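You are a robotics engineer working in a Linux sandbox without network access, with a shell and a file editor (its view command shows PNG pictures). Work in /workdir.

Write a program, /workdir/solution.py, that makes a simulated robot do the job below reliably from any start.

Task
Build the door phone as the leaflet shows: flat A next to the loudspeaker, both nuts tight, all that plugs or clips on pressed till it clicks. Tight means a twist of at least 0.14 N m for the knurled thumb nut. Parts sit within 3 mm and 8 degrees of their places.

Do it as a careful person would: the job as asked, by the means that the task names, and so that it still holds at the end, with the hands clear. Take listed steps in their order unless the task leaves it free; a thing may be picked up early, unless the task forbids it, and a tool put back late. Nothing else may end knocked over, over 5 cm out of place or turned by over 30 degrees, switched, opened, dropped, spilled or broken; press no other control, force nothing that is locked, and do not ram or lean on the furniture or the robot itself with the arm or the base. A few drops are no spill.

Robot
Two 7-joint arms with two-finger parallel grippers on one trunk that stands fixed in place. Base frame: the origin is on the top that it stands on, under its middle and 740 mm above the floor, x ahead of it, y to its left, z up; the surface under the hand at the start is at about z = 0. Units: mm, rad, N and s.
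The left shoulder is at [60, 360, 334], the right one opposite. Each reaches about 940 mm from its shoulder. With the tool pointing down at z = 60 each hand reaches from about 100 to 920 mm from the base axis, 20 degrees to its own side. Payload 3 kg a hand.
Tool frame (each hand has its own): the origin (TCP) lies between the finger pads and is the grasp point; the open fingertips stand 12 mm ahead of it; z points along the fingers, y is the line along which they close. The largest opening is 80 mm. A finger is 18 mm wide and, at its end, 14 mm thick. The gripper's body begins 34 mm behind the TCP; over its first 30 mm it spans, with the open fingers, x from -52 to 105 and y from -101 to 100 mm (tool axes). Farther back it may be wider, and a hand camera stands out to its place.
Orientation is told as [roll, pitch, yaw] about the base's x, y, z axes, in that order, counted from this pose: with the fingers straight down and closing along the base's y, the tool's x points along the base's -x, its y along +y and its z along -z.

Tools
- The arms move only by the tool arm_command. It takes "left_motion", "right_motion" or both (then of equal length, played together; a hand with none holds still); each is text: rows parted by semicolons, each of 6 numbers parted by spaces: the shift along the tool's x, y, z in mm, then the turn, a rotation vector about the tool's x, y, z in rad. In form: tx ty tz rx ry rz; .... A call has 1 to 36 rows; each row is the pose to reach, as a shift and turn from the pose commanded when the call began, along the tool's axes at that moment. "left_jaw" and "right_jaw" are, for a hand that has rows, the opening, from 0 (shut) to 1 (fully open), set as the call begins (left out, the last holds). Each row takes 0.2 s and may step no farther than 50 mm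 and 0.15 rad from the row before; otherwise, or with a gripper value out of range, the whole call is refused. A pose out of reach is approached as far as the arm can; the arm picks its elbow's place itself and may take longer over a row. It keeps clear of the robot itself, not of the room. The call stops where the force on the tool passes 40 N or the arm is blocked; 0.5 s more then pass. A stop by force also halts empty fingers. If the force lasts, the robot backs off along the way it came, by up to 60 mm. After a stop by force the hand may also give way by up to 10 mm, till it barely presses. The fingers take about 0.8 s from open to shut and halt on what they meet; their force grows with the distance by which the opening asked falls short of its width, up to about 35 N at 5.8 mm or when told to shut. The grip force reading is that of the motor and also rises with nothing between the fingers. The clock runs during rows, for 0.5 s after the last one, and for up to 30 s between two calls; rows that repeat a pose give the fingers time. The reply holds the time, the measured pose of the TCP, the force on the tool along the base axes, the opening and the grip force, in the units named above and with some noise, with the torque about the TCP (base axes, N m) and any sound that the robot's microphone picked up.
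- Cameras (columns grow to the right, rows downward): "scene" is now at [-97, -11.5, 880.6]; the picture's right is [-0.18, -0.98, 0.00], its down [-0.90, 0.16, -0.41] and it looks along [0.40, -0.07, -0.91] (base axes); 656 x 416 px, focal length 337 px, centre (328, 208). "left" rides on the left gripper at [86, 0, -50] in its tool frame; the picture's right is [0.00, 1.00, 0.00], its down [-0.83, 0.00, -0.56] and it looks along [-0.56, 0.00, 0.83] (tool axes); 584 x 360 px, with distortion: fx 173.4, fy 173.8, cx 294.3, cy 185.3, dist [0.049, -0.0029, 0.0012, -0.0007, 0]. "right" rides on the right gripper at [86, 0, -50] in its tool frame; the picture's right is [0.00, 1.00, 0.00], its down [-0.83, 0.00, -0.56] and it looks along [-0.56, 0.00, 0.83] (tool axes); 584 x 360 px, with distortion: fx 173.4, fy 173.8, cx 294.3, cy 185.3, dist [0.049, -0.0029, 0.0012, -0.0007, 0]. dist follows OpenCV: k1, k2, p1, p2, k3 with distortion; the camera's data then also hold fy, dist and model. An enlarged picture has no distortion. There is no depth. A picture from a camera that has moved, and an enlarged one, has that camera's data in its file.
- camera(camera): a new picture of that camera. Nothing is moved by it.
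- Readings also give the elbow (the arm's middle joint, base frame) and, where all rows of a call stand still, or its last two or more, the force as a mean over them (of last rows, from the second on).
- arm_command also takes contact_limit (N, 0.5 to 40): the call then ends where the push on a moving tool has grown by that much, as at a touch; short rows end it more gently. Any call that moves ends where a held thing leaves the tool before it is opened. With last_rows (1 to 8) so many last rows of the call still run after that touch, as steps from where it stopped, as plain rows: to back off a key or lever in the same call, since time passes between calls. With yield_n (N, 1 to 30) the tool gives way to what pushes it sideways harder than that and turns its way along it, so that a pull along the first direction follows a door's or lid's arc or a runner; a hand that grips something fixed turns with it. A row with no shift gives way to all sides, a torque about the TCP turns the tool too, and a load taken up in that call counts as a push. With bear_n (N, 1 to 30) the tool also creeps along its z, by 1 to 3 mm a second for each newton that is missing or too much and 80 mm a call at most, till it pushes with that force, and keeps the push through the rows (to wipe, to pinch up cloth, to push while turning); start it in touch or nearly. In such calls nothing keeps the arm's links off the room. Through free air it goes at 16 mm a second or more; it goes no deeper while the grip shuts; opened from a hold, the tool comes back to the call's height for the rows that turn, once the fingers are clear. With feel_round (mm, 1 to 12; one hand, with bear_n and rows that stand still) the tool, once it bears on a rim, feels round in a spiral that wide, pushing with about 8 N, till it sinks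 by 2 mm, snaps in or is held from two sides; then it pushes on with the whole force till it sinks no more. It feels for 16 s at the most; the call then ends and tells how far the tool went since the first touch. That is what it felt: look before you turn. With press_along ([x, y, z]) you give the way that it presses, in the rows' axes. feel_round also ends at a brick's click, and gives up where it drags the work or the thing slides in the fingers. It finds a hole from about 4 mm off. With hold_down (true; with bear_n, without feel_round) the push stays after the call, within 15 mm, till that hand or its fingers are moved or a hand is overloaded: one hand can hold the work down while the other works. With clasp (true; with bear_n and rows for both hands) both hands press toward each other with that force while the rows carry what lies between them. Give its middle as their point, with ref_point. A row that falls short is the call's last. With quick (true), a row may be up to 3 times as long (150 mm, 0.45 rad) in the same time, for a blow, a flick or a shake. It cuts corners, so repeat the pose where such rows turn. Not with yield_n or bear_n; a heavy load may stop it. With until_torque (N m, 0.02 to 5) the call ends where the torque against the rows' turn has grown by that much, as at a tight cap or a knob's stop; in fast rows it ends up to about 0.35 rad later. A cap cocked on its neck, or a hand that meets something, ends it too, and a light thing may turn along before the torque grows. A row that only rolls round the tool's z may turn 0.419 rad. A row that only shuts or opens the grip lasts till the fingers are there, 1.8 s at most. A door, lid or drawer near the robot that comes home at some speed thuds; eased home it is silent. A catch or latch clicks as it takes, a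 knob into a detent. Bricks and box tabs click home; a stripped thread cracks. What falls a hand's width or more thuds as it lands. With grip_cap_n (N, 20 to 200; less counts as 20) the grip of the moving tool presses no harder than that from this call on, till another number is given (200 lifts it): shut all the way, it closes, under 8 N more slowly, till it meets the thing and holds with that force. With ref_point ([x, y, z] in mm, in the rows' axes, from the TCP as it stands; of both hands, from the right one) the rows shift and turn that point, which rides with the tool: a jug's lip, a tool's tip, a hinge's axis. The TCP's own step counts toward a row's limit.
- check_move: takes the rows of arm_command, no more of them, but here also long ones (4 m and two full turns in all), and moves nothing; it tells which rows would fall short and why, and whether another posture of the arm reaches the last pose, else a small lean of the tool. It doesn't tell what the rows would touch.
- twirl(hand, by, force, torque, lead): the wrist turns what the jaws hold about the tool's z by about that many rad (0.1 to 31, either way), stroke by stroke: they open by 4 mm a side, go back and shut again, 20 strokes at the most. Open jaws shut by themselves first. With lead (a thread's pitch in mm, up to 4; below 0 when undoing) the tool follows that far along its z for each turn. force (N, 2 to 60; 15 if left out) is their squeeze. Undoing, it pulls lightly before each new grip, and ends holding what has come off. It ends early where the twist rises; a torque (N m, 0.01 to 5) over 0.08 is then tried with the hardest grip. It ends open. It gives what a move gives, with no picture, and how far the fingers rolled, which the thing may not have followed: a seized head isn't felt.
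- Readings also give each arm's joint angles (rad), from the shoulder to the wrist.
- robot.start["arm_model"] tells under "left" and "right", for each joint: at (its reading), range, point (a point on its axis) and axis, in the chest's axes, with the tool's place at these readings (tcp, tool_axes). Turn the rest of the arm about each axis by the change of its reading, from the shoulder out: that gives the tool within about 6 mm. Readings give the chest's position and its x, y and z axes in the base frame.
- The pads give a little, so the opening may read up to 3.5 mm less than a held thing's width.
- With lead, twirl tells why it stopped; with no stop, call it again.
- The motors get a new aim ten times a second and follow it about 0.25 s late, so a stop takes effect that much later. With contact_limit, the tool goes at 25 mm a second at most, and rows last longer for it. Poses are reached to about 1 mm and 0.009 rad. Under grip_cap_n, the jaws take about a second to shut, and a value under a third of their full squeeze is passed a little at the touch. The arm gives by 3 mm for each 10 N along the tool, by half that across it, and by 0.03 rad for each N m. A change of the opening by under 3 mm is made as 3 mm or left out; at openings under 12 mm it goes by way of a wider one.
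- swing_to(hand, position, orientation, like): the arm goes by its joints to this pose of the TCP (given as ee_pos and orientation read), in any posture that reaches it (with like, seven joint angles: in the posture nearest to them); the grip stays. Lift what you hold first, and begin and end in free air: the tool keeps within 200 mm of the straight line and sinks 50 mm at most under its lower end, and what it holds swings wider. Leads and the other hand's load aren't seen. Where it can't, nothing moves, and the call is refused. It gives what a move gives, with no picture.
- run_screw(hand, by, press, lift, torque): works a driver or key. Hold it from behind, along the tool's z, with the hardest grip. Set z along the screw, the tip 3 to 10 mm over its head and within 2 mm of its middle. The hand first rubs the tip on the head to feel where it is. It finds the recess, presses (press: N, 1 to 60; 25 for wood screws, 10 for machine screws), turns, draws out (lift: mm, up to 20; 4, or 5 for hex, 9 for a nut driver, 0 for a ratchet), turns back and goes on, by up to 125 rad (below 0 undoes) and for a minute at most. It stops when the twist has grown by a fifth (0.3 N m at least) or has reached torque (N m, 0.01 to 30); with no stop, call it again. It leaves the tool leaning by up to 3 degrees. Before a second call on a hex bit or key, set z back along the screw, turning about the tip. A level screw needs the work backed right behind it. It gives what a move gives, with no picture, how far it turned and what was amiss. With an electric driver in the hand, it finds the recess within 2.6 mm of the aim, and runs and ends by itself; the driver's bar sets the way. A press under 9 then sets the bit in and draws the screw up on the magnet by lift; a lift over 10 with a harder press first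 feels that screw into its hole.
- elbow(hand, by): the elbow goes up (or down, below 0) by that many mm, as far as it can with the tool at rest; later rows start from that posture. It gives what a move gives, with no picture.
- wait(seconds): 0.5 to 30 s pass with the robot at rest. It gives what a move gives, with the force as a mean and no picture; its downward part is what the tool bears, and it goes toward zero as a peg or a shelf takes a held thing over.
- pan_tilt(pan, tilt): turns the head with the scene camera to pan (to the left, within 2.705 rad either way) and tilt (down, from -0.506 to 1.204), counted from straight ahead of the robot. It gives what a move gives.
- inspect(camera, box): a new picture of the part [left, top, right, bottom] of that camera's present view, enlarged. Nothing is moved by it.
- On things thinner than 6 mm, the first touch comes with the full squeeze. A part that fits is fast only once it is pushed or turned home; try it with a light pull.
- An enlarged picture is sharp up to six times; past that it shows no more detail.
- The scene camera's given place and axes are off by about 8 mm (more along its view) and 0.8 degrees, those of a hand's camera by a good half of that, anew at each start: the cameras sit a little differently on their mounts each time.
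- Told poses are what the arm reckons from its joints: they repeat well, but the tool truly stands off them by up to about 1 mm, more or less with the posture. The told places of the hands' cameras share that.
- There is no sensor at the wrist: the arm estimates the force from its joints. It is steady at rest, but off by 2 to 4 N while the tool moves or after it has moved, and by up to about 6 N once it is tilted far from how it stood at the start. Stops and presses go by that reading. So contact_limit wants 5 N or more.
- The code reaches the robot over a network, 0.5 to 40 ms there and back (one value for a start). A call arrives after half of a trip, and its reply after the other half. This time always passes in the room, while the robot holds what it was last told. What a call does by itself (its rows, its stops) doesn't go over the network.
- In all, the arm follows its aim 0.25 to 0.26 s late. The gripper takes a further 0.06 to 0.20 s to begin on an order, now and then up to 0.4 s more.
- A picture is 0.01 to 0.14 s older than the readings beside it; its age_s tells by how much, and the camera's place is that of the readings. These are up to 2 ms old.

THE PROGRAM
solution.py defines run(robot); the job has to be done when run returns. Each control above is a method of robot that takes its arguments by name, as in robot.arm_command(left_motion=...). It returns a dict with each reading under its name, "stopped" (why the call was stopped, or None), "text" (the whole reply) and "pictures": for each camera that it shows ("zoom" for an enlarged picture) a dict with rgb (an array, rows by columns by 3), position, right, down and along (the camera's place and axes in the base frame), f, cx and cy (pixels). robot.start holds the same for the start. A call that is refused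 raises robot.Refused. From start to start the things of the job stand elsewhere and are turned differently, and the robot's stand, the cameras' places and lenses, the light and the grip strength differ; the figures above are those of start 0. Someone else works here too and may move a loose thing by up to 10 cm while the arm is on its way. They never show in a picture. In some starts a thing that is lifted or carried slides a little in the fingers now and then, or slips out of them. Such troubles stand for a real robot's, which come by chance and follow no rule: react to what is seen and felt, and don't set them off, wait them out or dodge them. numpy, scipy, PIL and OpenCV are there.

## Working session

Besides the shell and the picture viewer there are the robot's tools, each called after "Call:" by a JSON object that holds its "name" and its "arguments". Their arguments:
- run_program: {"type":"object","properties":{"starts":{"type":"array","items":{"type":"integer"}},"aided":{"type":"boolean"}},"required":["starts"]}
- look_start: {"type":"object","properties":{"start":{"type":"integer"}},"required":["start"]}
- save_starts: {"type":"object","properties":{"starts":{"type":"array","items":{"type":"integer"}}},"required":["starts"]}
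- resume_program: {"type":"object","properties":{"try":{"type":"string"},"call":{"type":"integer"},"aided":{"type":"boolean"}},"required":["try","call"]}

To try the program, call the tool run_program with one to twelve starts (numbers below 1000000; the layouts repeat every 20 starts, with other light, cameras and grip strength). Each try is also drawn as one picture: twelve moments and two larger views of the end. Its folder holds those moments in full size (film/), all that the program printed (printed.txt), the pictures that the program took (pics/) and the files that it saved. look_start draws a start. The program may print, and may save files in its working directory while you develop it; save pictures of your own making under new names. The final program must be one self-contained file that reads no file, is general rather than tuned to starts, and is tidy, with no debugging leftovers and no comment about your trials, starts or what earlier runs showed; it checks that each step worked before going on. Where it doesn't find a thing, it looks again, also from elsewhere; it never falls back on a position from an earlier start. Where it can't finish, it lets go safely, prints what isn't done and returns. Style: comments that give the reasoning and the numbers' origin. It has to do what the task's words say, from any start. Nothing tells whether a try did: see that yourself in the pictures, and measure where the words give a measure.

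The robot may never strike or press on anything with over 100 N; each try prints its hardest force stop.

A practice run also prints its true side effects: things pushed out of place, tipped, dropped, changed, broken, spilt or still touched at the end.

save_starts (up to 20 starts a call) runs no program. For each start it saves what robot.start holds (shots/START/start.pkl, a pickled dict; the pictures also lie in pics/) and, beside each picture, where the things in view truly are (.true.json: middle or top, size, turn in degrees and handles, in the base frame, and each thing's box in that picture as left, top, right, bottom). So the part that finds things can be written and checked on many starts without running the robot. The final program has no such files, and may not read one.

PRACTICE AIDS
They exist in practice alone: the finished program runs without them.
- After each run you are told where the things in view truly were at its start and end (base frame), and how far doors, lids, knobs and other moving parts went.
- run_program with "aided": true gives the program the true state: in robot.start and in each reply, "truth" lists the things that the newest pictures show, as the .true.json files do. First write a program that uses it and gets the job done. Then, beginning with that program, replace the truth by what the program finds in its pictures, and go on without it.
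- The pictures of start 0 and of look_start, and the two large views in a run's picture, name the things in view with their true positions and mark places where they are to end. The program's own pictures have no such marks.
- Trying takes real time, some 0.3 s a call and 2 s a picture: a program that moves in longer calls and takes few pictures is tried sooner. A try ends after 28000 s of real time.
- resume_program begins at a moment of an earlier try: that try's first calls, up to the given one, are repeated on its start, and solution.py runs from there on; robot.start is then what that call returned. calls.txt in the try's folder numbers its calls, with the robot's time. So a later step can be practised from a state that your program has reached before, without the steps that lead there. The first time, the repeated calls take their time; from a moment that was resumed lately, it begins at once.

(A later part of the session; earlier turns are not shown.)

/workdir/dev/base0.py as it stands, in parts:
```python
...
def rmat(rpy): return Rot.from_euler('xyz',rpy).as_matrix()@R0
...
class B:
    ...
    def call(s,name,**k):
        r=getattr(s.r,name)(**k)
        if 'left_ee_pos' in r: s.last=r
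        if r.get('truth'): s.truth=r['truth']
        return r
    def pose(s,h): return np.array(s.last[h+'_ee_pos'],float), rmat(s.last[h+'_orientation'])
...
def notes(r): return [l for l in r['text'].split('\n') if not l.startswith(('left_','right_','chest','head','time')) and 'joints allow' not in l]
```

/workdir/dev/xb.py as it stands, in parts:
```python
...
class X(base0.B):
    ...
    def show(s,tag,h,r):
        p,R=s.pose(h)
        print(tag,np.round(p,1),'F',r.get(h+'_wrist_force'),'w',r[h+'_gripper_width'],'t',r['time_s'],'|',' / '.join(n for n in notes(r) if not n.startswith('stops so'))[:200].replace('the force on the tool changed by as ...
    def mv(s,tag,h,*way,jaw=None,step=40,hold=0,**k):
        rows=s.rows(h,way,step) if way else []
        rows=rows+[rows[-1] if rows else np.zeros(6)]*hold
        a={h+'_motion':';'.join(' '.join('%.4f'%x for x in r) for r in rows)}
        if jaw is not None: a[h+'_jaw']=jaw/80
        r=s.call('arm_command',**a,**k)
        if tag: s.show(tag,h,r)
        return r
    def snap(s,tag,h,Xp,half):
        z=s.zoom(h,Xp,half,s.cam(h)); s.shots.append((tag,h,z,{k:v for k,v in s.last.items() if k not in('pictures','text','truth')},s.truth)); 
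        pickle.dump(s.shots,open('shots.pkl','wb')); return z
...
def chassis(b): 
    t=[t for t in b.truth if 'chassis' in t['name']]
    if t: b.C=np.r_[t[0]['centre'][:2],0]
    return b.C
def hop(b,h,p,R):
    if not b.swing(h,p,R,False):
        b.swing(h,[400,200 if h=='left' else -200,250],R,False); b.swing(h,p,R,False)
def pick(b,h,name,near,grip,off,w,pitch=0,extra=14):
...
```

Call:
{"name": "resume_program", "arguments": {"try": "runs/015_start0", "call": 62, "aided": true}}

```text
start 0: the program ran to its end; ended at 106 s after 20 calls; force stops 1, the hardest at 46 N; side effects: slim nut is still touched; picture: runs/016_start0/film.png
truly, at the start (base frame, mm): round loudspeaker middle [256.0, 124.0, 17.0], turned 19.0 degrees; red name plate middle [303.0, -411.0, 22.0], turned -109.0 degrees; teal name plate middle [369.0, -93.0, 22.0], turned -175.0 degrees; door phone cover middle [425.0, -70.0, 24.0], turned -90.0 degrees; camera module middle [164.0, 95.0, 15.0], turned 136.0 degrees; fob reader middle [159.0, 175.0, 10.0], turned 102.0 degrees; steel bell push middle [352.0, -262.0, 16.0], turned 127.0 degrees; steel bell push middle [391.0, -353.0, 16.0], turned -91.0 degrees; knurled thumb nut middle [366.0, -192.0, 17.0], turned 179.0 degrees; knurled thumb nut middle [380.0, -313.0, 17.0], turned -34.0 degrees; lens bezel middle [304.0, -495.0, 6.0], turned 120.0 degrees; rain hood middle [383.0, 243.0, 35.0], turned -55.0 degrees; door phone leaflet middle [583.0, -70.0, 133.0], turned -90.0 degrees; green job board middle [340.0, -70.0, 9.0], turned -90.0 degrees; door phone chassis middle [290.0, -70.0, 30.0], turned -90.0 degrees
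truly, at the end (base frame, mm): round loudspeaker middle [256.0, 124.0, 17.0], turned 20.0 degrees; red name plate middle [303.0, -411.0, 22.0], turned -109.0 degrees; yellow name plate middle [243.0, -424.0, 22.0], turned -115.0 degrees; door phone cover middle [290.0, -70.0, 28.0], turned -90.0 degrees; fob reader middle [159.0, 175.0, 10.0], turned 102.0 degrees; steel bell push middle [351.0, -262.0, 16.0], turned -157.0 degrees; steel bell push middle [390.0, -354.0, 16.0], turned -164.0 degrees; knurled thumb nut middle [290.0, -192.0, 55.0], turned 121.0 degrees; knurled thumb nut middle [380.0, -313.0, 17.0], turned -34.0 degrees; lens bezel middle [304.0, -495.0, 6.0], turned 120.0 degrees; rain hood middle [383.0, 243.0, 35.0], turned -55.0 degrees; door phone chassis middle [290.0, -70.0, 30.0], turned -90.0 degrees; green job board middle [340.0, -70.0, 9.0], turned -90.0 degrees; door phone leaflet middle [583.0, -70.0, 133.0], turned -90.0 degrees; orange t-shirt middle [411.0, 419.0, 46.0], its own corners (two of the hem, then the upper outer ends) [[455.0, 518.0, 2.0], [435.0, 485.0, 1.0], [371.0, 515.0, 30.0], [386.0, 516.0, 4.0]], the middle of its top edge [389.0, 360.0, 78.0], 12% lying open
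in [289.8, -191.7, 68.8] -1.57 [-0.71, 0.36, 0.7] [-0.12, -0.09, 0.02] []
in [289.7, -191.7, 67.9] -1.57 [-0.24, 0.61, 1.21] [-0.02, -0.06, 0.15] []
in [289.7, -191.6, 66.9] -1.57 [-0.25, -0.31, 1.52] [-0.06, 0.04, 0.11] []
in [289.8, -191.7, 66.2] -1.57 [-0.54, 0.17, 1.24] [-0.11, -0.07, 0.1] []
in [290.0, -191.7, 64.6] -1.57 [-0.51, -0.2, 0.92] [-0.1, 0.03, 0.09] []
in [289.5, -191.9, 63.7] -1.57 [-1.32, 0.51, 0.0] [-0.14, -0.01, 0.19] []
in [289.7, -191.6, 62.9] -1.57 [-3.75, -1.19, 12.59] [-0.13, -0.11, 0.16] []
in [289.8, -191.6, 62.8] -1.57 [-5.95, -2.89, 22.75] [-0.15, -0.04, 0.16] []
in [289.8, -191.4, 62.7] -1.57 None [-0.07, 0.01, 0.17] ['stopped in row 2 (right hand): the force on the tool passed its limit at 46 N (t']
in [289.9, -191.4, 62.6] -1.57 [-5.73, -3.44, 21.01] [-0.08, 0.01, 0.15] []
[('b nut', [290.0, -191.0, 55.0], 171.0, 0), ('b nut', [380.0, -313.0, 17.0], -34.0, 0), ('assis', [290.0, -70.0, 30.0], -90.0, 0)]
turn [289.5, -191.7, 62.7] -1.96 None [0.01, 0.04, 0.06] []
turn [289.4, -191.6, 62.7] -2.36 None [-0.11, 0.07, 0.04] []
turn [289.5, -191.7, 62.8] -2.41 None [-0.03, 0.05, 0.09] ['right hand out of reach, approached as far as the arm can: row 1 (row 1: joint 7']
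turn [289.5, -191.7, 62.8] -2.42 None [-0.08, 0.1, 0.1] ['right hand out of reach, approached as far as the arm can: row 1 (row 1: joint 7']
turn [289.6, -191.7, 62.8] -2.42 None [-0.1, 0.13, 0.12] ['right hand out of reach, approached as far as the arm can: row 1 (row 1: joint 7']
turn [289.6, -191.7, 62.8] -2.42 None [-0.09, 0.1, 0.11] ['right hand out of reach, approached as far as the arm can: row 1 (row 1: joint 7']
turn [289.7, -191.7, 62.8] -2.42 None [-0.1, 0.09, 0.13] ['right hand out of reach, approached as far as the arm can: row 1 (row 1: joint 7']
turn [289.7, -191.8, 62.8] -2.42 None [-0.1, 0.1, 0.12] ['right hand out of reach, approached as far as the arm can: row 1 (row 1: joint 7']
[('b nut', [290.0, -192.0, 55.0], 121.0, 0), ('b nut', [380.0, -313.0, 17.0], -34.0, 0), ('assis', [290.0, -70.0, 30.0], -90.0, 0)]
```

```bash
cd /workdir && cat > solution.py <<'E'
import sys; sys.path.insert(0,'/workdir/dev')
from xb import *
def run(robot):
    b=X(robot)
    def step(h,v,n=3,**k):
        r=b.call('arm_command',**{h+'_motion':';'.join([' '.join('%f'%x for x in v)]*n)},**k); return r
    for h,P,yaw in (('right',[225,-140,9],-90),('right',[225,-140,9],0),('right',[430,-260,9],-90),('left',[225,-10,9],0),('left',[330,100,9],0)):
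        R=rmat([0,0,np.radians(yaw)]); hop(b,h,np.add(P,[0,0,100]),R); b.mv(None,h,(np.add(P,[0,0,14]),R),jaw=0,hold=2); out=[]
        for i in range(9):
            r=step(h,[0,0,1,0,0,0]); out.append('%.1f:%.0f'%(r[h+'_ee_pos'][2],r[h+'_wrist_force'][2]))
            if r[h+'_wrist_force'][2]>24 or r['stopped']: break
        print(h,P,yaw,' '.join(out),r['stopped'],r[h+'_joint angles'])
        for s in (1,3,5):
            b.mv(None,h,(np.add(P,[0,0,20]),R),hold=1)
            r=b.mv(None,h,(np.add(P,[0,0,5]),R),step=s,contact_limit=5); print('   ',s,r[h+'_ee_pos'][2],r[h+'_wrist_force'][2],(r['stopped'] or '')[25:80])
        b.mv(None,h,(np.add(P,[0,0,150]),R))
        if P[0]==430: hop(b,h,[380,-400,400],rmat([0,0,0]))
E
```

```text
(no output)
```

Call:
{"name": "run_program", "arguments": {"starts": [0], "aided": true}}

```text
start 0: the program ran to its end; ended at 108 s after 84 calls; force stops 4, the hardest at 66 N; side effects: none; picture: runs/017_start0/film.png
truly, at the start (base frame, mm): round loudspeaker middle [256.0, 124.0, 17.0], turned 19.0 degrees; red name plate middle [303.0, -411.0, 22.0], turned -109.0 degrees; teal name plate middle [369.0, -93.0, 22.0], turned -175.0 degrees; door phone cover middle [425.0, -70.0, 24.0], turned -90.0 degrees; camera module middle [164.0, 95.0, 15.0], turned 136.0 degrees; fob reader middle [159.0, 175.0, 10.0], turned 102.0 degrees; steel bell push middle [352.0, -262.0, 16.0], turned 127.0 degrees; steel bell push middle [391.0, -353.0, 16.0], turned -91.0 degrees; knurled thumb nut middle [366.0, -192.0, 17.0], turned 179.0 degrees; knurled thumb nut middle [380.0, -313.0, 17.0], turned -34.0 degrees; lens bezel middle [304.0, -495.0, 6.0], turned 120.0 degrees; rain hood middle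 [383.0, 243.0, 35.0], turned -55.0 degrees; door phone leaflet middle [583.0, -70.0, 133.0], turned -90.0 degrees; green job board middle [340.0, -70.0, 9.0], turned -90.0 degrees; door phone chassis middle [290.0, -70.0, 30.0], turned -90.0 degrees
truly, at the end (base frame, mm): round loudspeaker middle [256.0, 124.0, 17.0], turned 20.0 degrees; red name plate middle [303.0, -411.0, 22.0], turned -108.0 degrees; yellow name plate middle [243.0, -424.0, 22.0], turned -115.0 degrees; teal name plate middle [369.0, -93.0, 22.0], turned -175.0 degrees; door phone cover middle [425.0, -70.0, 24.0], turned -90.0 degrees; camera module middle [164.0, 95.0, 15.0], turned 136.0 degrees; fob reader middle [159.0, 175.0, 10.0], turned 102.0 degrees; steel bell push middle [351.0, -262.0, 16.0], turned -157.0 degrees; steel bell push middle [390.0, -354.0, 16.0], turned -164.0 degrees; knurled thumb nut middle [366.0, -192.0, 17.0], turned 179.0 degrees; knurled thumb nut middle [380.0, -313.0, 17.0], turned -34.0 degrees; lens bezel middle [304.0, -495.0, 6.0], turned 120.0 degrees; rain hood middle [383.0, 243.0, 35.0], turned -55.0 degrees; door phone chassis middle [290.0, -70.0, 30.0], turned -90.0 degrees; green job board middle [340.0, -70.0, 9.0], turned -90.0 degrees; door phone leaflet middle [589.0, -69.0, 133.0], turned -88.0 degrees
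right [225, -140, 9] -90 22.3:1 21.4:1 21.4:5 21.3:9 21.3:13 21.3:17 21.3:20 21.3:25 None [-0.944, -0.469, 2.292, 2.845, 1.639, 0.347, 1.33]
    1 21.7 0.3 and): the force on the tool changed by as much as was a
    3 21.5 0.8 and): the force on the tool changed by as much as was a
    5 21.4 1.1 and): the force on the tool passed its limit at 66 N (t
right [225, -140, 9] 0 21.8:2 21.4:1 21.4:-1 stopped in row 3 (right hand): the force on the tool passed its limit at 52 N (the readings are from after the stop); the commanded pose is now the measured one [-0.742, -0.602, 2.136, 2.852, 1.684, 0.501, -0.215]
    1 21.2 1.2 hand): the force on the tool changed by as much as was 
    3 21.5 2.7 and): the force on the tool changed by as much as was a
    5 21.5 -0.1 and): the force on the tool passed its limit at 53 N (t
right [430, -260, 9] -90 23.0:2 21.3:2 21.3:4 21.2:7 21.2:10 21.2:13 21.2:16 21.2:19 21.2:21 None [0.318, 0.339, -0.026, 2.724, 0.113, 0.079, 1.749]
    1 21.7 0.2 and): the force on the tool changed by as much as was a
    3 21.5 0.0 and): the force on the tool changed by as much as was a
    5 21.8 1.2 and): the force on the tool changed by as much as was a
left [225, -10, 9] 0 21.6:0 21.4:3 21.4:7 21.4:10 21.4:13 21.4:16 21.4:19 21.4:22 21.4:25 None [0.934, 0.374, 0.134, 2.646, -0.374, 0.134, 1.429]
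    1 21.4 0.3 nd): the force on the tool changed by as much as was as
    3 21.5 -0.4 nd): the force on the tool changed by as much as was as
    5 21.5 1.0 nd): the force on the tool passed its limit at 54 N (th
left [330, 100, 9] 0 22.1:1 21.5:2 21.5:4 21.5:7 21.5:10 21.5:13 21.5:16 21.5:19 21.5:22 None [0.654, 0.332, 0.052, 2.744, -0.248, 0.068, 0.953]
    1 21.4 1.0 nd): the force on the tool changed by as much as was as
    3 21.3 1.1 nd): the force on the tool changed by as much as was as
    5 21.6 -0.6 nd): the force on the tool changed by as much as was as
```

```bash
cd /workdir
sed -n 46,56p runs/015_start0/calls.txt; cat > solution.py <<'E'
import sys; sys.path.insert(0,'/workdir/dev')
from xb import *
def run(robot):
    b=X(robot); b.C=np.array([290,-70,0.]); h='left'
    def tr():
        b.snap('nut',h,b.pose(h)[0]-[0,0,10],30); print([(t['name'][-5:],t['centre'],t['yaw'],t['tilt']) for t in b.truth if 'nut' in t['name'] or 'chassis' in t['name']])
    pick(b,h,'nut',(366,-192,0,0),16,0,20)
    Q=chassis(b)+[0,-122,47.5+16]; R1=rmat([0,0,np.radians(40)])
    hop(b,h,Q+[0,0,40],R1); b.mv('over',h,(Q+[0,0,6],R1),hold=1); print(b.last['left_joint angles'],b.last.get("left joints allow a turn about the tool's z of"))
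    b.mv('touch',h,(Q-[0,0,3],R1),step=1,contact_limit=5)
    b.mv('bear',h,hold=5,bear_n=5); tr()
    for k in range(6):
        r=b.call('arm_command',left_motion=';'.join('0 0 0 0 0 %f'%(0.4*i) for i in range(1,13)),bear_n=5,until_torque=0.3); b.show('turn',h,r); print('   ',r['left_orientation'],r['left_torque'])
        if r['stopped']: break
        b.mv(None,h,jaw=28,hold=1)
        r=b.call('arm_command',left_motion=';'.join('0 0 0 0 0 %f'%(-0.4*i) for i in range(1,13)))
        b.mv('regrip',h,jaw=0,hold=1)
    tr()
    r=b.call('twirl',hand=h,by=3,torque=0.2); b.show('twirl',h,r); print(notes(r),r['left_torque']); tr()
E
```

```text
46 63.2 s arm_command
47 64.7 s arm_command
48 66.4 s arm_command
49 66.4 s inspect
50 68.8 s arm_command
51 69.7 s arm_command
52 69.7 s inspect
53 74.8 s swing_to
54 78.2 s swing_to
55 78.2 s inspect
56 80.4 s arm_command
```

Call:
{"name": "resume_program", "arguments": {"try": "runs/015_start0", "call": 52, "aided": true}}

```text
start 0: the program ran to its end; ended at 153 s after 38 calls; force stops 0; side effects: slim cover is still touched; picture: runs/018_start0/film.png
truly, at the start (base frame, mm): round loudspeaker middle [256.0, 124.0, 17.0], turned 19.0 degrees; red name plate middle [303.0, -411.0, 22.0], turned -109.0 degrees; teal name plate middle [369.0, -93.0, 22.0], turned -175.0 degrees; door phone cover middle [425.0, -70.0, 24.0], turned -90.0 degrees; camera module middle [164.0, 95.0, 15.0], turned 136.0 degrees; fob reader middle [159.0, 175.0, 10.0], turned 102.0 degrees; steel bell push middle [352.0, -262.0, 16.0], turned 127.0 degrees; steel bell push middle [391.0, -353.0, 16.0], turned -91.0 degrees; knurled thumb nut middle [366.0, -192.0, 17.0], turned 179.0 degrees; knurled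 thumb nut middle [380.0, -313.0, 17.0], turned -34.0 degrees; lens bezel middle [304.0, -495.0, 6.0], turned 120.0 degrees; rain hood middle [383.0, 243.0, 35.0], turned -55.0 degrees; door phone leaflet middle [583.0, -70.0, 133.0], turned -90.0 degrees; green job board middle [340.0, -70.0, 9.0], turned -90.0 degrees; door phone chassis middle [290.0, -70.0, 30.0], turned -90.0 degrees
truly, at the end (base frame, mm): round loudspeaker middle [256.0, 124.0, 17.0], turned 19.0 degrees; red name plate middle [303.0, -411.0, 22.0], turned -109.0 degrees; yellow name plate middle [243.0, -424.0, 22.0], turned -115.0 degrees; door phone cover middle [290.0, -69.0, 28.0], turned -90.0 degrees; fob reader middle [159.0, 175.0, 10.0], turned 102.0 degrees; steel bell push middle [351.0, -262.0, 16.0], turned -157.0 degrees; steel bell push middle [390.0, -354.0, 16.0], turned -164.0 degrees; knurled thumb nut middle [289.0, -191.0, 51.0], turned -160.0 degrees; knurled thumb nut middle [380.0, -313.0, 17.0], turned -34.0 degrees; lens bezel middle [304.0, -495.0, 6.0], turned 120.0 degrees; rain hood middle [383.0, 243.0, 35.0], turned -55.0 degrees; door phone chassis middle [290.0, -69.0, 30.0], turned -90.0 degrees; green job board middle [340.0, -70.0, 9.0], turned -90.0 degrees; door phone leaflet middle [583.0, -70.0, 133.0], turned -90.0 degrees
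found knurled thumb nut [366.0, -192.0, 17.0] 179.0 0
nut down [ 365.8 -192.3   24.6] F [0.5, 0.1, 2.0] w 34.1 t 79.3 | 
grip [ 365.7 -192.4   24.5] F [0.5, -0.4, 1.6] w 19.2 t 80.4 | 
over [ 290.4 -190.6   69.5] F [-0.6, 0.4, 1.2] w 19.2 t 84.1 | 
[1.23, 0.555, -0.056, 2.033, 0.058, 0.557, 1.84] [6.109, -0.698]
touch [ 290.2 -191.3   63.3] F [0.4, -0.3, 2.3] w 19.2 t 86.3 | stopped in row 8 (left hand): TOUCH
bear [ 290.2 -191.3   63.2] F [0.0, 0.6, 4.8] w 19.2 t 87.8 | 
[('b nut', [290.0, -191.0, 55.0], -139.0, 0), ('b nut', [380.0, -313.0, 17.0], -34.0, 0), ('assis', [290.0, -69.0, 30.0], -90.0, 0)]
turn [ 290.2 -191.3   62.6] F [-0.6, 1.8, 3.2] w 19.2 t 91.7 | 
    [-0.002, 0.004, 2.182] [-0.14, -0.05, 0.01]
regrip [ 289.9 -191.3   61.4] F [-1.8, -0.6, 1.2] w 19.2 t 97.0 | 
turn [ 289.8 -191.6   60.5] F [-1.3, 0.9, 4.3] w 19.2 t 100.9 | 
    [-0.003, 0.007, 2.182] [0.06, -0.09, -0.06]
regrip [ 290.4 -191.    58.9] F [0.8, -0.4, -0.3] w 19.0 t 106.0 | 
turn [ 289.4 -190.9   58.1] F [-1.1, 2.0, 3.3] w 19.0 t 109.9 | 
    [-0.002, 0.004, 2.18] [-0.04, -0.16, 0.07]
regrip [ 290.1 -191.6   57.2] F [-1.2, 1.2, 0.4] w 18.7 t 115.8 | 
turn [ 289.8 -191.5   56.5] F [0.8, 2.5, 4.8] w 18.7 t 120.8 | 
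    [-0.006, 0.006, 2.184] [-0.1, -0.01, -0.09]
regrip [ 290.4 -190.9   55.5] F [-0.4, -0.3, 1.0] w 18.5 t 125.9 | 
turn [ 289.3 -191.    55.2] F [-2.7, 3.5, 4.8] w 18.5 t 130.4 | 
    [0.0, 0.0, 2.183] [0.12, -0.1, -0.05]
regrip [ 289.8 -191.2   55.6] F [-0.8, 0.1, 4.1] w 18.7 t 135.7 | 
turn [ 289.1 -190.8   55.3] F [-1.1, 4.6, 5.5] w 18.5 t 139.6 | 
    [0.0, 0.0, 2.185] [-0.13, -0.11, -0.12]
regrip [ 290.  -191.2   55.4] F [-1.0, -0.1, 3.4] w 18.7 t 144.8 | 
[('b nut', [289.0, -191.0, 52.0], 11.0, 0), ('b nut', [380.0, -313.0, 17.0], -34.0, 0), ('assis', [290.0, -69.0, 30.0], -90.0, 0)]
twirl [ 289.1 -192.    55.4] F [-1.2, 0.9, -0.7] w 30.9 t 153.1 | fingers rolled: 3.002 / strokes: 2
['fingers rolled: 3.002', 'strokes: 2'] [-0.04, -0.05, -0.1]
[('b nut', [289.0, -191.0, 51.0], -160.0, 0), ('b nut', [380.0, -313.0, 17.0], -34.0, 0), ('assis', [290.0, -69.0, 30.0], -90.0, 0)]
```

```bash
cd /workdir
cat > solution.py <<'E'
import sys; sys.path.insert(0,'/workdir/dev')
from xb import *
def run(robot):
    b=X(robot); b.C=np.array([290,-69,0.]); h='left'
    def tr(n='nut'):
        b.snap('nut',h,b.pose(h)[0]-[0,0,10],40); print([(t['name'][-5:],t['centre'],t['yaw'],t['tilt']) for t in b.truth if n in t['name'] or 'chassis' in t['name']])
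    b.mv(None,h,(np.array([290,-191,58.5]),None),hold=1)
    for k in range(2):
        r=b.call('twirl',hand=h,by=12,torque=0.22,lead=1); b.show('twirl',h,r); print(notes(r),r['left_torque']); tr()
    b.mv(None,h,(np.array([290,-191,150]),None))
    pick(b,h,'nut',(380,-313,0,0),16,0,20)
    Q=chassis(b)+[0,122,47.5+16]; R1=rmat([0,0,0])
    hop(b,h,Q+[0,0,40],R1); b.mv('over',h,(Q+[0,0,6],R1),hold=1)
    b.mv('touch',h,(Q-[0,0,3],R1),step=1,contact_limit=5)
    for k in range(3):
        r=b.call('twirl',hand=h,by=31,torque=0.22,lead=1); b.show('twirl',h,r); print(notes(r),r['left_torque']); tr()
        if r.get('fingers rolled',0)<28: break
    b.mv(None,h,(Q+[0,0,90],None))
    pick(b,h,'hood',(383,243,-55),48,0,65,extra=15)
E
```

```text
(no output)
```

Call:
{"name": "resume_program", "arguments": {"try": "runs/018_start0", "call": 90, "aided": true}}

```text
start 0: the program ran to its end; ended at 340 s after 26 calls; force stops 1, the hardest at 110 N; side effects: slim hood is still touched; picture: runs/019_start0/film.png
truly, at the start (base frame, mm): round loudspeaker middle [256.0, 124.0, 17.0], turned 19.0 degrees; red name plate middle [303.0, -411.0, 22.0], turned -109.0 degrees; teal name plate middle [369.0, -93.0, 22.0], turned -175.0 degrees; door phone cover middle [425.0, -70.0, 24.0], turned -90.0 degrees; camera module middle [164.0, 95.0, 15.0], turned 136.0 degrees; fob reader middle [159.0, 175.0, 10.0], turned 102.0 degrees; steel bell push middle [352.0, -262.0, 16.0], turned 127.0 degrees; steel bell push middle [391.0, -353.0, 16.0], turned -91.0 degrees; knurled thumb nut middle [366.0, -192.0, 17.0], turned 179.0 degrees; knurled thumb nut middle [380.0, -313.0, 17.0], turned -34.0 degrees; lens bezel middle [304.0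, -495.0, 6.0], turned 120.0 degrees; rain hood middle [383.0, 243.0, 35.0], turned -55.0 degrees; door phone leaflet middle [583.0, -70.0, 133.0], turned -90.0 degrees; green job board middle [340.0, -70.0, 9.0], turned -90.0 degrees; door phone chassis middle [290.0, -70.0, 30.0], turned -90.0 degrees
truly, at the end (base frame, mm): round loudspeaker middle [256.0, 124.0, 17.0], turned 19.0 degrees; red name plate middle [303.0, -411.0, 22.0], turned -109.0 degrees; yellow name plate middle [243.0, -424.0, 22.0], turned -115.0 degrees; teal name plate middle [369.0, -93.0, 22.0], turned -175.0 degrees; door phone cover middle [290.0, -69.0, 28.0], turned -90.0 degrees; camera module middle [289.0, 21.0, 35.0], turned -90.0 degrees; fob reader middle [159.0, 175.0, 10.0], turned 102.0 degrees; steel bell push middle [351.0, -262.0, 16.0], turned -157.0 degrees; steel bell push middle [389.0, -354.0, 15.0], turned -164.0 degrees; knurled thumb nut middle [290.0, -191.0, 50.0], turned -145.0 degrees; knurled thumb nut middle [289.0, 53.0, 53.0], turned -143.0 degrees; lens bezel middle [304.0, -495.0, 6.0], turned 120.0 degrees; rain hood middle [383.0, 242.0, 125.0], turned -54.0 degrees; orange t-shirt middle [411.0, 419.0, 46.0], its own corners (two of the hem, then the upper outer ends) [[455.0, 518.0, 2.0], [435.0, 485.0, 1.0], [371.0, 515.0, 30.0], [386.0, 516.0, 4.0]], the middle of its top edge [389.0, 360.0, 78.0], 12% lying open; green job board middle [340.0, -70.0, 9.0], turned -90.0 degrees; door phone chassis middle [290.0, -69.0, 30.0], turned -90.0 degrees
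twirl [ 289.5 -191.7   57.7] F [-1.0, -0.8, -0.1] w 30.2 t 191.2 | fingers rolled: 7.086 / strokes: 5 / stopped: the twist at the wrist rose to the torque asked for
['fingers rolled: 7.086', 'strokes: 5', 'stopped: the twist at the wrist rose to the torque asked for'] [-0.04, -0.2, -0.08]
[('b nut', [289.0, -191.0, 50.0], -144.0, 0), ('b nut', [380.0, -313.0, 17.0], -34.0, 0), ('assis', [290.0, -69.0, 30.0], -90.0, 0)]
twirl [ 289.6 -191.4   59.7] F [0.9, -0.6, 0.8] w 31.2 t 248.7 | fingers rolled: 12.008 / strokes: 6
['fingers rolled: 12.008', 'strokes: 6'] [0.04, 0.08, -0.04]
[('b nut', [289.0, -191.0, 50.0], -145.0, 0), ('b nut', [380.0, -313.0, 17.0], -34.0, 0), ('assis', [290.0, -69.0, 30.0], -90.0, 0)]
REFUSED left [390, -313, 130] it found no way there; nothing moved
REFUSED left [390, -313, 130] it found no way there; nothing moved
found knurled thumb nut [380.0, -313.0, 17.0] -34.0 0
nut down [ 380.5 -313.    34. ] F [-0.1, 0.3, 0.8] w 34.3 t 258.1 | stopped in row 4 (left hand): TOUCH
grip [ 379.3 -313.2   34.3] F [0.2, 0.2, 1.7] w 18.5 t 259.4 | 
over [289.8  52.6  73.2] F [-1.8, 0.3, 2.4] w 18.5 t 264.6 | stopped in row 2 (left hand): the force on the tool passed its limit at 110 N (the readings are from after the stop); the commanded pose is now the measured one
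touch [289.8  52.6  73.2] F [-1.1, 0.2, 1.9] w 18.5 t 265.7 | stopped in row 3 (left hand): TOUCH
twirl [289.9  53.2  70.9] F [-0.2, 0.7, 0.9] w 29.6 t 328.1 | fingers rolled: 20.769 / strokes: 7
['stops so far: 1, the hardest at 110 N', 'fingers rolled: 20.769', 'strokes: 7'] [-0.11, -0.07, 0.08]
[('b nut', [290.0, -191.0, 50.0], -145.0, 0), ('b nut', [289.0, 53.0, 53.0], -143.0, 0), ('assis', [290.0, -69.0, 30.0], -90.0, 0)]
found rain hood [383.0, 243.0, 35.0] -55.0 0
hood down [383.1 243.6  56.6] F [-0.7, -0.8, 1.2] w 80.1 t 336.8 | 
grip [383.1 243.6  56.8] F [-0.1, -0.7, 1.2] w 64.2 t 338.7 |
```

```bash
cd /workdir
cat > solution.py <<'E'
import sys; sys.path.insert(0,'/workdir/dev')
from xb import *
def run(robot):
    b=X(robot); b.C=np.array([289.6,-69,0.]); h='left'
    def tr(n,half=45):
        b.snap('x',h,b.pose(h)[0]-[0,0,20],half); print([(t['name'][-5:],t['centre'],t['yaw'],t['tilt'],t['foot_top_z']) for t in b.truth if n in t['name'] or 'chassis' in t['name']])
    Q=b.C+[0,109.3,13+47.6]; R1=rmat([0,0,np.radians(-90.5)])
    hop(b,h,Q+[0,0,80],R1); b.mv('over',h,(Q+[0,0,40],R1),step=10,hold=1); tr('hood',60)
    b.mv('touch',h,(Q-[0,0,3],R1),step=2,contact_limit=6); tr('hood')
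    for f in (10,16,22,28): b.mv('bear',h,hold=6,bear_n=f)
    b.mv('open',h,jaw=80,hold=2); b.mv(None,h,(Q+[0,0,90],None)); tr('hood',60)
    hop(b,h,[380,360,350],rmat([0,0,0])); h='right'
    pick(b,h,'bezel',(304,-495,0,0),15,0,26)
    Q=b.C+[0,90,43+15]; R1=rmat([0,0,0])+0; R1=rmat([0,0,np.pi/2])
    hop(b,h,Q+[0,0,80],R1); b.mv('over',h,(Q+[0,0,35],R1),step=10,hold=1); tr('bezel')
E
```

```text
(no output)
```

Call:
{"name": "resume_program", "arguments": {"try": "runs/019_start0", "call": 116, "aided": true}}

```text
refused: call: 1 to 114 in that try
```

```bash
cd /workdir && python3 dev/mont.py 20 1-275 -c 3 -r -g 1.5 -w 500
```

```text
Traceback (most recent call last):
  File "/workdir/dev/mont.py", line 16, in <module>
    a=p.parse_args(); d=glob.glob(f'runs/{int(a.run):03d}_*')[0]; ids=[]
                        ~~~~~~~~~~~~~~~~~~~~~~~~~~~~~~~~~~~~~^^^
IndexError: list index out of range
```

View /workdir/v/a.png

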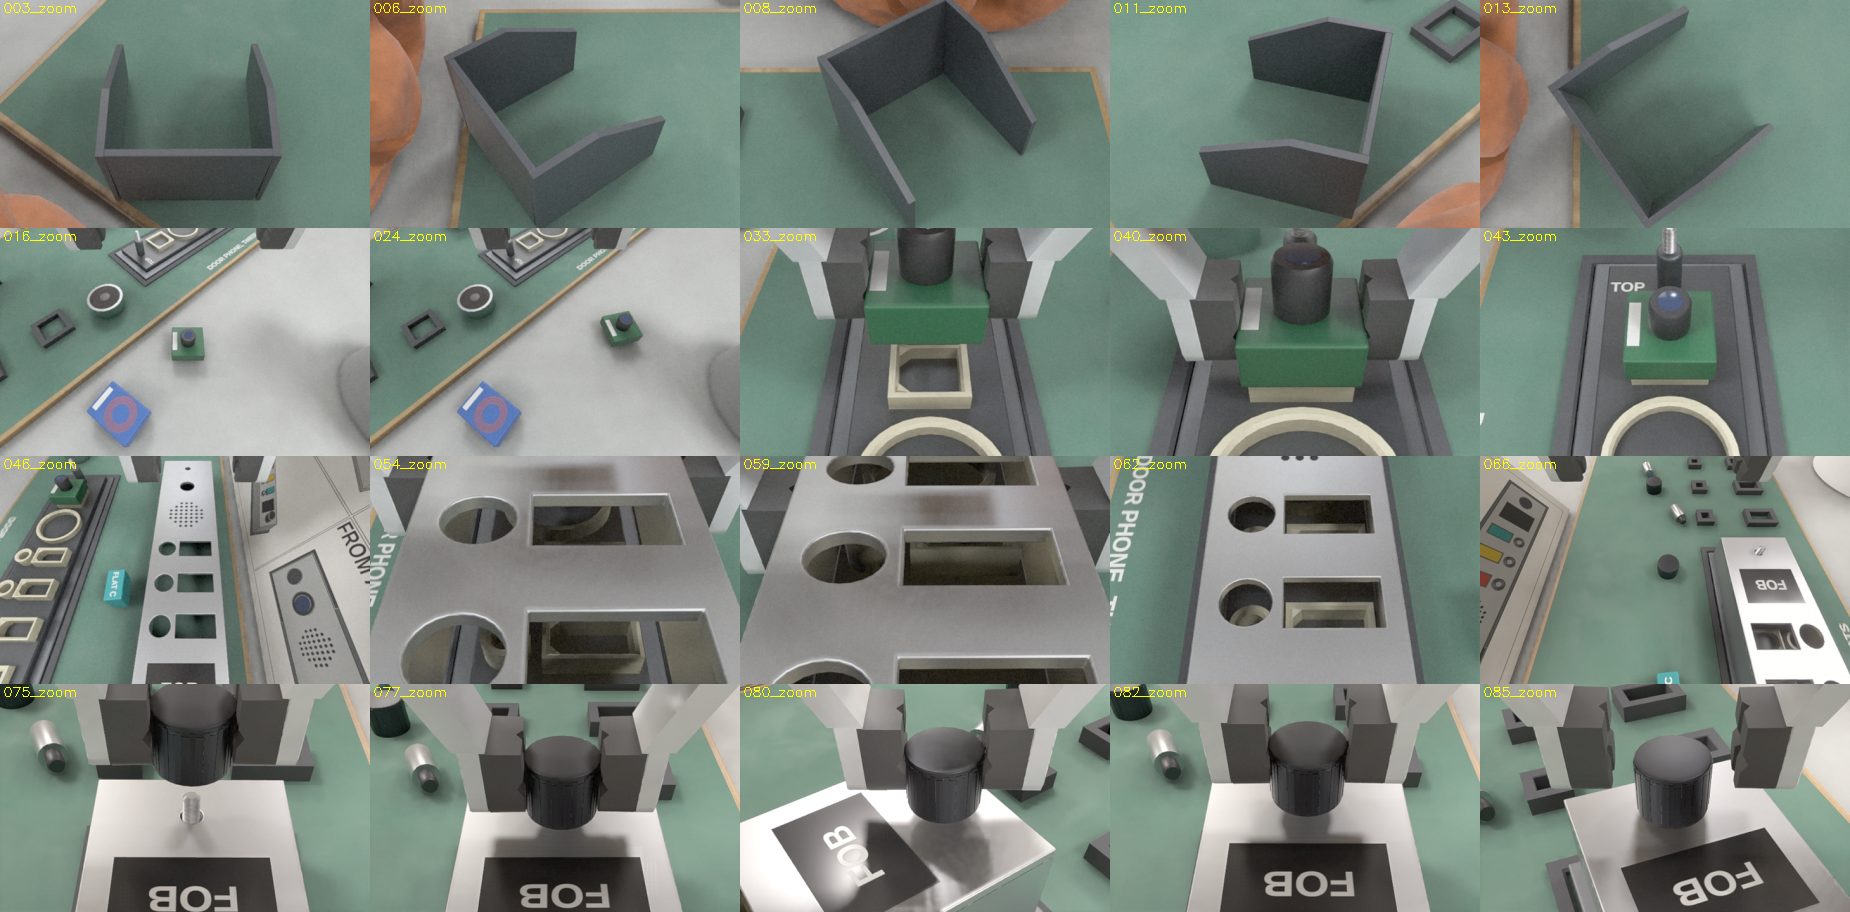

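```bash
cd /workdir && cat > solution.py <<'E'
import sys; sys.path.insert(0,'/workdir/dev')
from xb import *
def run(robot):
    b=X(robot); b.C=np.array([289.6,-69,0.]); h='left'
    def tr(n,half=45):
        b.snap('x',h,b.pose(h)[0]-[0,0,20],half); print([(t['name'][-5:],t['centre'],t['yaw'],t['tilt'],t['foot_top_z']) for t in b.truth if n in t['name'] or 'chassis' in t['name']])
    hop(b,h,[380,360,300],rmat([0,0,-1.0])); h='right'
    pick(b,h,'bezel',(304,-495,0,0),15,0,26)
    Q=b.C+[0,90,43+15]; R1=rmat([0,0,np.pi/2])
    hop(b,h,Q+[0,0,80],R1); b.mv('over',h,(Q+[0,0,20],R1),step=10,hold=1); tr('bezel',30)
    b.mv('touch',h,(Q-[0,0,3],R1),step=2,contact_limit=6)
    for f in (10,16,22,28): b.mv('bear',h,hold=6,bear_n=f)
    b.mv('open',h,jaw=36,hold=2); b.mv(None,h,(Q+[0,0,40],None)); tr('bezel',30)
    N=np.array([289.3,53,62.5]); b.mv(None,h,(N+[0,0,30],R1),jaw=30); b.mv('nut',h,(N,R1),step=3,contact_limit=6)
    r=b.call('twirl',hand=h,by=20,torque=0.2,lead=1); b.show('twirl',h,r); tr('nut',30)
    b.mv('grip',h,jaw=0,hold=2); out=[]
    for i,d in enumerate([0.03]*14+[0.1]*4+[-0.03]*14):
        r=b.call('arm_command',right_motion=';'.join(['0 0 0 0 0 %f'%d]*2)); out.append('%.3f:%.2f%s'%(r['right_orientation'][2],r['right_torque'][2],' '.join(notes(r)[1:])[:40]))
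    print(' '.join(out)); tr('nut',30)
    b.mv(None,h,jaw=30,hold=1); b.mv(None,h,(N+[0,0,80],None)); hop(b,h,[380,-400,400],rmat([0,0,0])); h='left'
    Q=b.C+[0,109.3,13+47.6]; R1=rmat([0,0,np.radians(-90.5)])
    hop(b,h,Q+[0,0,80],R1); b.mv('over',h,(Q+[0,0,50],R1),step=10,hold=1); tr('hood',60)
    b.mv('touch',h,(Q-[0,0,3],R1),step=2,contact_limit=6); tr('hood')
    for f in (10,16,22,28): b.mv('bear',h,hold=6,bear_n=f)
    b.mv('open',h,jaw=80,hold=2); b.mv(None,h,(Q+[0,0,90],None)); tr('hood',60)
E
```

```text
(no output)
```

Call:
{"name": "resume_program", "arguments": {"try": "runs/019_start0", "call": 114, "aided": true}}

```text
start 0: the program ran to its end; ended at 505 s after 86 calls; force stops 1, the hardest at 55 N; side effects: none; picture: runs/020_start0/film.png
truly, at the start (base frame, mm): round loudspeaker middle [256.0, 124.0, 17.0], turned 19.0 degrees; red name plate middle [303.0, -411.0, 22.0], turned -109.0 degrees; teal name plate middle [369.0, -93.0, 22.0], turned -175.0 degrees; door phone cover middle [425.0, -70.0, 24.0], turned -90.0 degrees; camera module middle [164.0, 95.0, 15.0], turned 136.0 degrees; fob reader middle [159.0, 175.0, 10.0], turned 102.0 degrees; steel bell push middle [352.0, -262.0, 16.0], turned 127.0 degrees; steel bell push middle [391.0, -353.0, 16.0], turned -91.0 degrees; knurled thumb nut middle [366.0, -192.0, 17.0], turned 179.0 degrees; knurled thumb nut middle [380.0, -313.0, 17.0], turned -34.0 degrees; lens bezel middle [304.0, -495.0, 6.0], turned 120.0 degrees; rain hood middle [383.0, 243.0, 35.0], turned -55.0 degrees; door phone leaflet middle [583.0, -70.0, 133.0], turned -90.0 degrees; green job board middle [340.0, -70.0, 9.0], turned -90.0 degrees; door phone chassis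 middle [290.0, -70.0, 30.0], turned -90.0 degrees
truly, at the end (base frame, mm): round loudspeaker middle [256.0, 124.0, 17.0], turned 19.0 degrees; red name plate middle [303.0, -411.0, 22.0], turned -109.0 degrees; yellow name plate middle [243.0, -424.0, 22.0], turned -115.0 degrees; teal name plate middle [369.0, -93.0, 22.0], turned -175.0 degrees; door phone cover middle [290.0, -69.0, 28.0], turned -90.0 degrees; camera module middle [291.0, 20.0, 35.0], turned -90.0 degrees; fob reader middle [159.0, 175.0, 10.0], turned 102.0 degrees; steel bell push middle [351.0, -262.0, 16.0], turned -157.0 degrees; steel bell push middle [171.0, -490.0, 7.0], turned 1.0 degrees; steel bell push middle [391.0, -353.0, 16.0], turned -164.0 degrees; knurled thumb nut middle [290.0, -192.0, 50.0], turned -145.0 degrees; knurled thumb nut middle [290.0, 52.0, 51.0], turned -24.0 degrees; lens bezel middle [304.0, -495.0, 6.0], turned 120.0 degrees; rain hood middle [290.0, 39.0, 39.0], turned -91.0 degrees; door phone chassis middle [290.0, -70.0, 30.0], turned -90.0 degrees; green job board middle [340.0, -70.0, 9.0], turned -90.0 degrees
7.3] F [-0.3, 1.6, 1.6] w 40.0 t 365.2 | 
[('bezel', [304.0, -495.0, 6.0], 120.0, 0, [0.0, 12.0]), ('assis', [289.0, -69.0, 30.0], -90.0, 0, [9.0, 51.0])]
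touch [289.7  21.   55.7] F [-0.5, 0.0, 1.2] w 40.0 t 368.1 | 
bear [289.8  21.   55.6] F [-2.8, -4.1, 12.3] w 40.0 t 369.9 | 
bear [289.9  21.   55.6] F [-3.1, -4.5, 15.1] w 40.0 t 371.6 | 
bear [289.9  21.1  55.6] F [-4.0, -6.5, 20.6] w 40.0 t 373.3 | 
bear [290.   21.1  55.5] F [-5.7, -9.1, 28.7] w 40.0 t 375.0 | 
open [290.5  21.   55.1] F [-4.2, -8.6, 28.4] w 37.7 t 376.3 | 
[('bezel', [304.0, -495.0, 6.0], 120.0, 0, [0.0, 12.0]), ('assis', [290.0, -69.0, 30.0], -90.0, 0, [9.0, 51.0])]
nut [289.2  53.5  62.1] F [-1.2, -0.2, 1.3] w 30.2 t 381.0 | 
twirl [290.9  52.7  62.1] F [-1.2, 0.9, 0.0] w 30.4 t 451.8 | fingers rolled: 17.453 / strokes: 8 / stopped: the twist at the wrist rose to the torque asked for
[('b nut', [290.0, -192.0, 50.0], -145.0, 0, [43.0, 58.0]), ('b nut', [291.0, 52.0, 50.0], -33.0, 0, [43.0, 58.0]), ('assis', [290.0, -70.0, 30.0], -90.0, 0, [9.0, 51.0])]
grip [290.9  52.7  62.1] F [-1.0, 0.4, 0.4] w 18.5 t 452.9 | 
-0.218:0.07 -0.251:0.17 -0.276:0.39 -0.309:0.14 -0.339:0.22 -0.368:0.16 -0.398:0.23 -0.426:0.20 -0.456:0.31 -0.487:0.18 -0.516:0.28 -0.546:0.22 -0.576:0.20 -0.607:0.20 -0.710:0.12 -0.812:0.08 -0.911:0.18 -1.011:0.23 -0.988:-0.06 -0.958:-0.17 -0.929:-0.22 -0.901:-0.10 -0.873:-0.04 -0.836:-0.10 -0.813:-0.16 -0.780:-0.03 -0.747:-0.02 -0.716:-0.12 -0.688:-0.03 -0.655:0.09 -0.630:-0.01 -0.595:0.00
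[('b nut', [290.0, -192.0, 50.0], -145.0, 0, [43.0, 58.0]), ('b nut', [291.0, 52.0, 51.0], -24.0, 0, [43.0, 58.0]), ('assis', [290.0, -70.0, 30.0], -90.0, 0, [9.0, 51.0])]
over [289.4  40.8 110.2] F [-1.6, 0.1, 0.4] w 64.2 t 490.5 | 
[(' hood', [289.0, 40.0, 89.0], -90.0, 0, [63.0, 115.0]), ('assis', [290.0, -70.0, 30.0], -90.0, 0, [9.0, 51.0])]
touch [290.3  40.3  69.8] F [0.9, -0.8, 0.5] w 64.2 t 495.8 | stopped in row 24 (left hand): TOUCH
[(' hood', [290.0, 40.0, 48.0], -91.0, 1, [22.0, 75.0]), ('assis', [290.0, -70.0, 30.0], -90.0, 0, [9.0, 51.0])]
bear [290.4  40.1  61.8] F [0.0, 2.7, 8.9] w 64.2 t 497.5 | 
bear [290.6  39.6  61.7] F [-1.5, 3.0, 14.7] w 64.2 t 499.2 | 
bear [291.   39.6  60.7] F [-3.7, 4.7, 23.2] w 64.2 t 500.9 | heard: snap
bear [291.   39.5  60.3] F [-4.5, 5.3, 28.7] w 64.2 t 502.6 | 
open [290.6  39.7  60.2] F [-2.6, 0.7, 0.6] w 80.1 t 504.2 | 
[(' hood', [290.0, 39.0, 39.0], -91.0, 0, [13.0, 65.0]), ('assis', [290.0, -70.0, 30.0], -90.0, 0, [9.0, 51.0])]
```

```bash
cd /workdir && head -8 runs/020_start0/printed.txt | cut -c1-250; python3 dev/mont.py 20 1-275 -c 3 -r -g 1.5 -w 480
```

```text
found lens bezel [304.0, -495.0, 6.0] 120.0 0
bezel down [ 307.6 -495.2   79.1] F [-2.2, -0.2, 0.8] w 40.0 t 344.5 | right hand out of reach, approached as far as the arm can: row 1 (row 1: the arm would meet the robot's body; short by 9.0 mm and 0.0 rad)
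grip [ 307.5 -495.2   79.1] F [-2.1, -0.1, 0.6] w 0.0 t 345.9 | 
found lens bezel [304.0, -495.0, 6.0] 120.0 0
bezel down [ 307.9 -495.7   80.1] F [-0.1, 1.0, 0.5] w 40.0 t 350.4 | right hand out of reach, approached as far as the arm can: row 1 (row 1: the arm would meet the robot's body; short by 9.0 mm and 0.0 rad)
grip [ 307.9 -495.7   80.1] F [0.1, 1.0, 0.5] w 0.0 t 351.9 | 
found lens bezel [304.0, -495.0, 6.0] 120.0 0
bezel down [ 307.6 -495.    78.8] F [0.0, 0.4, 1.5] w 40.0 t 356.8 | right hand out of reach, approached as far as the arm can: row 1 (row 1: the arm would meet the robot's body; short by 9.0 mm and 0.0 rad)
```

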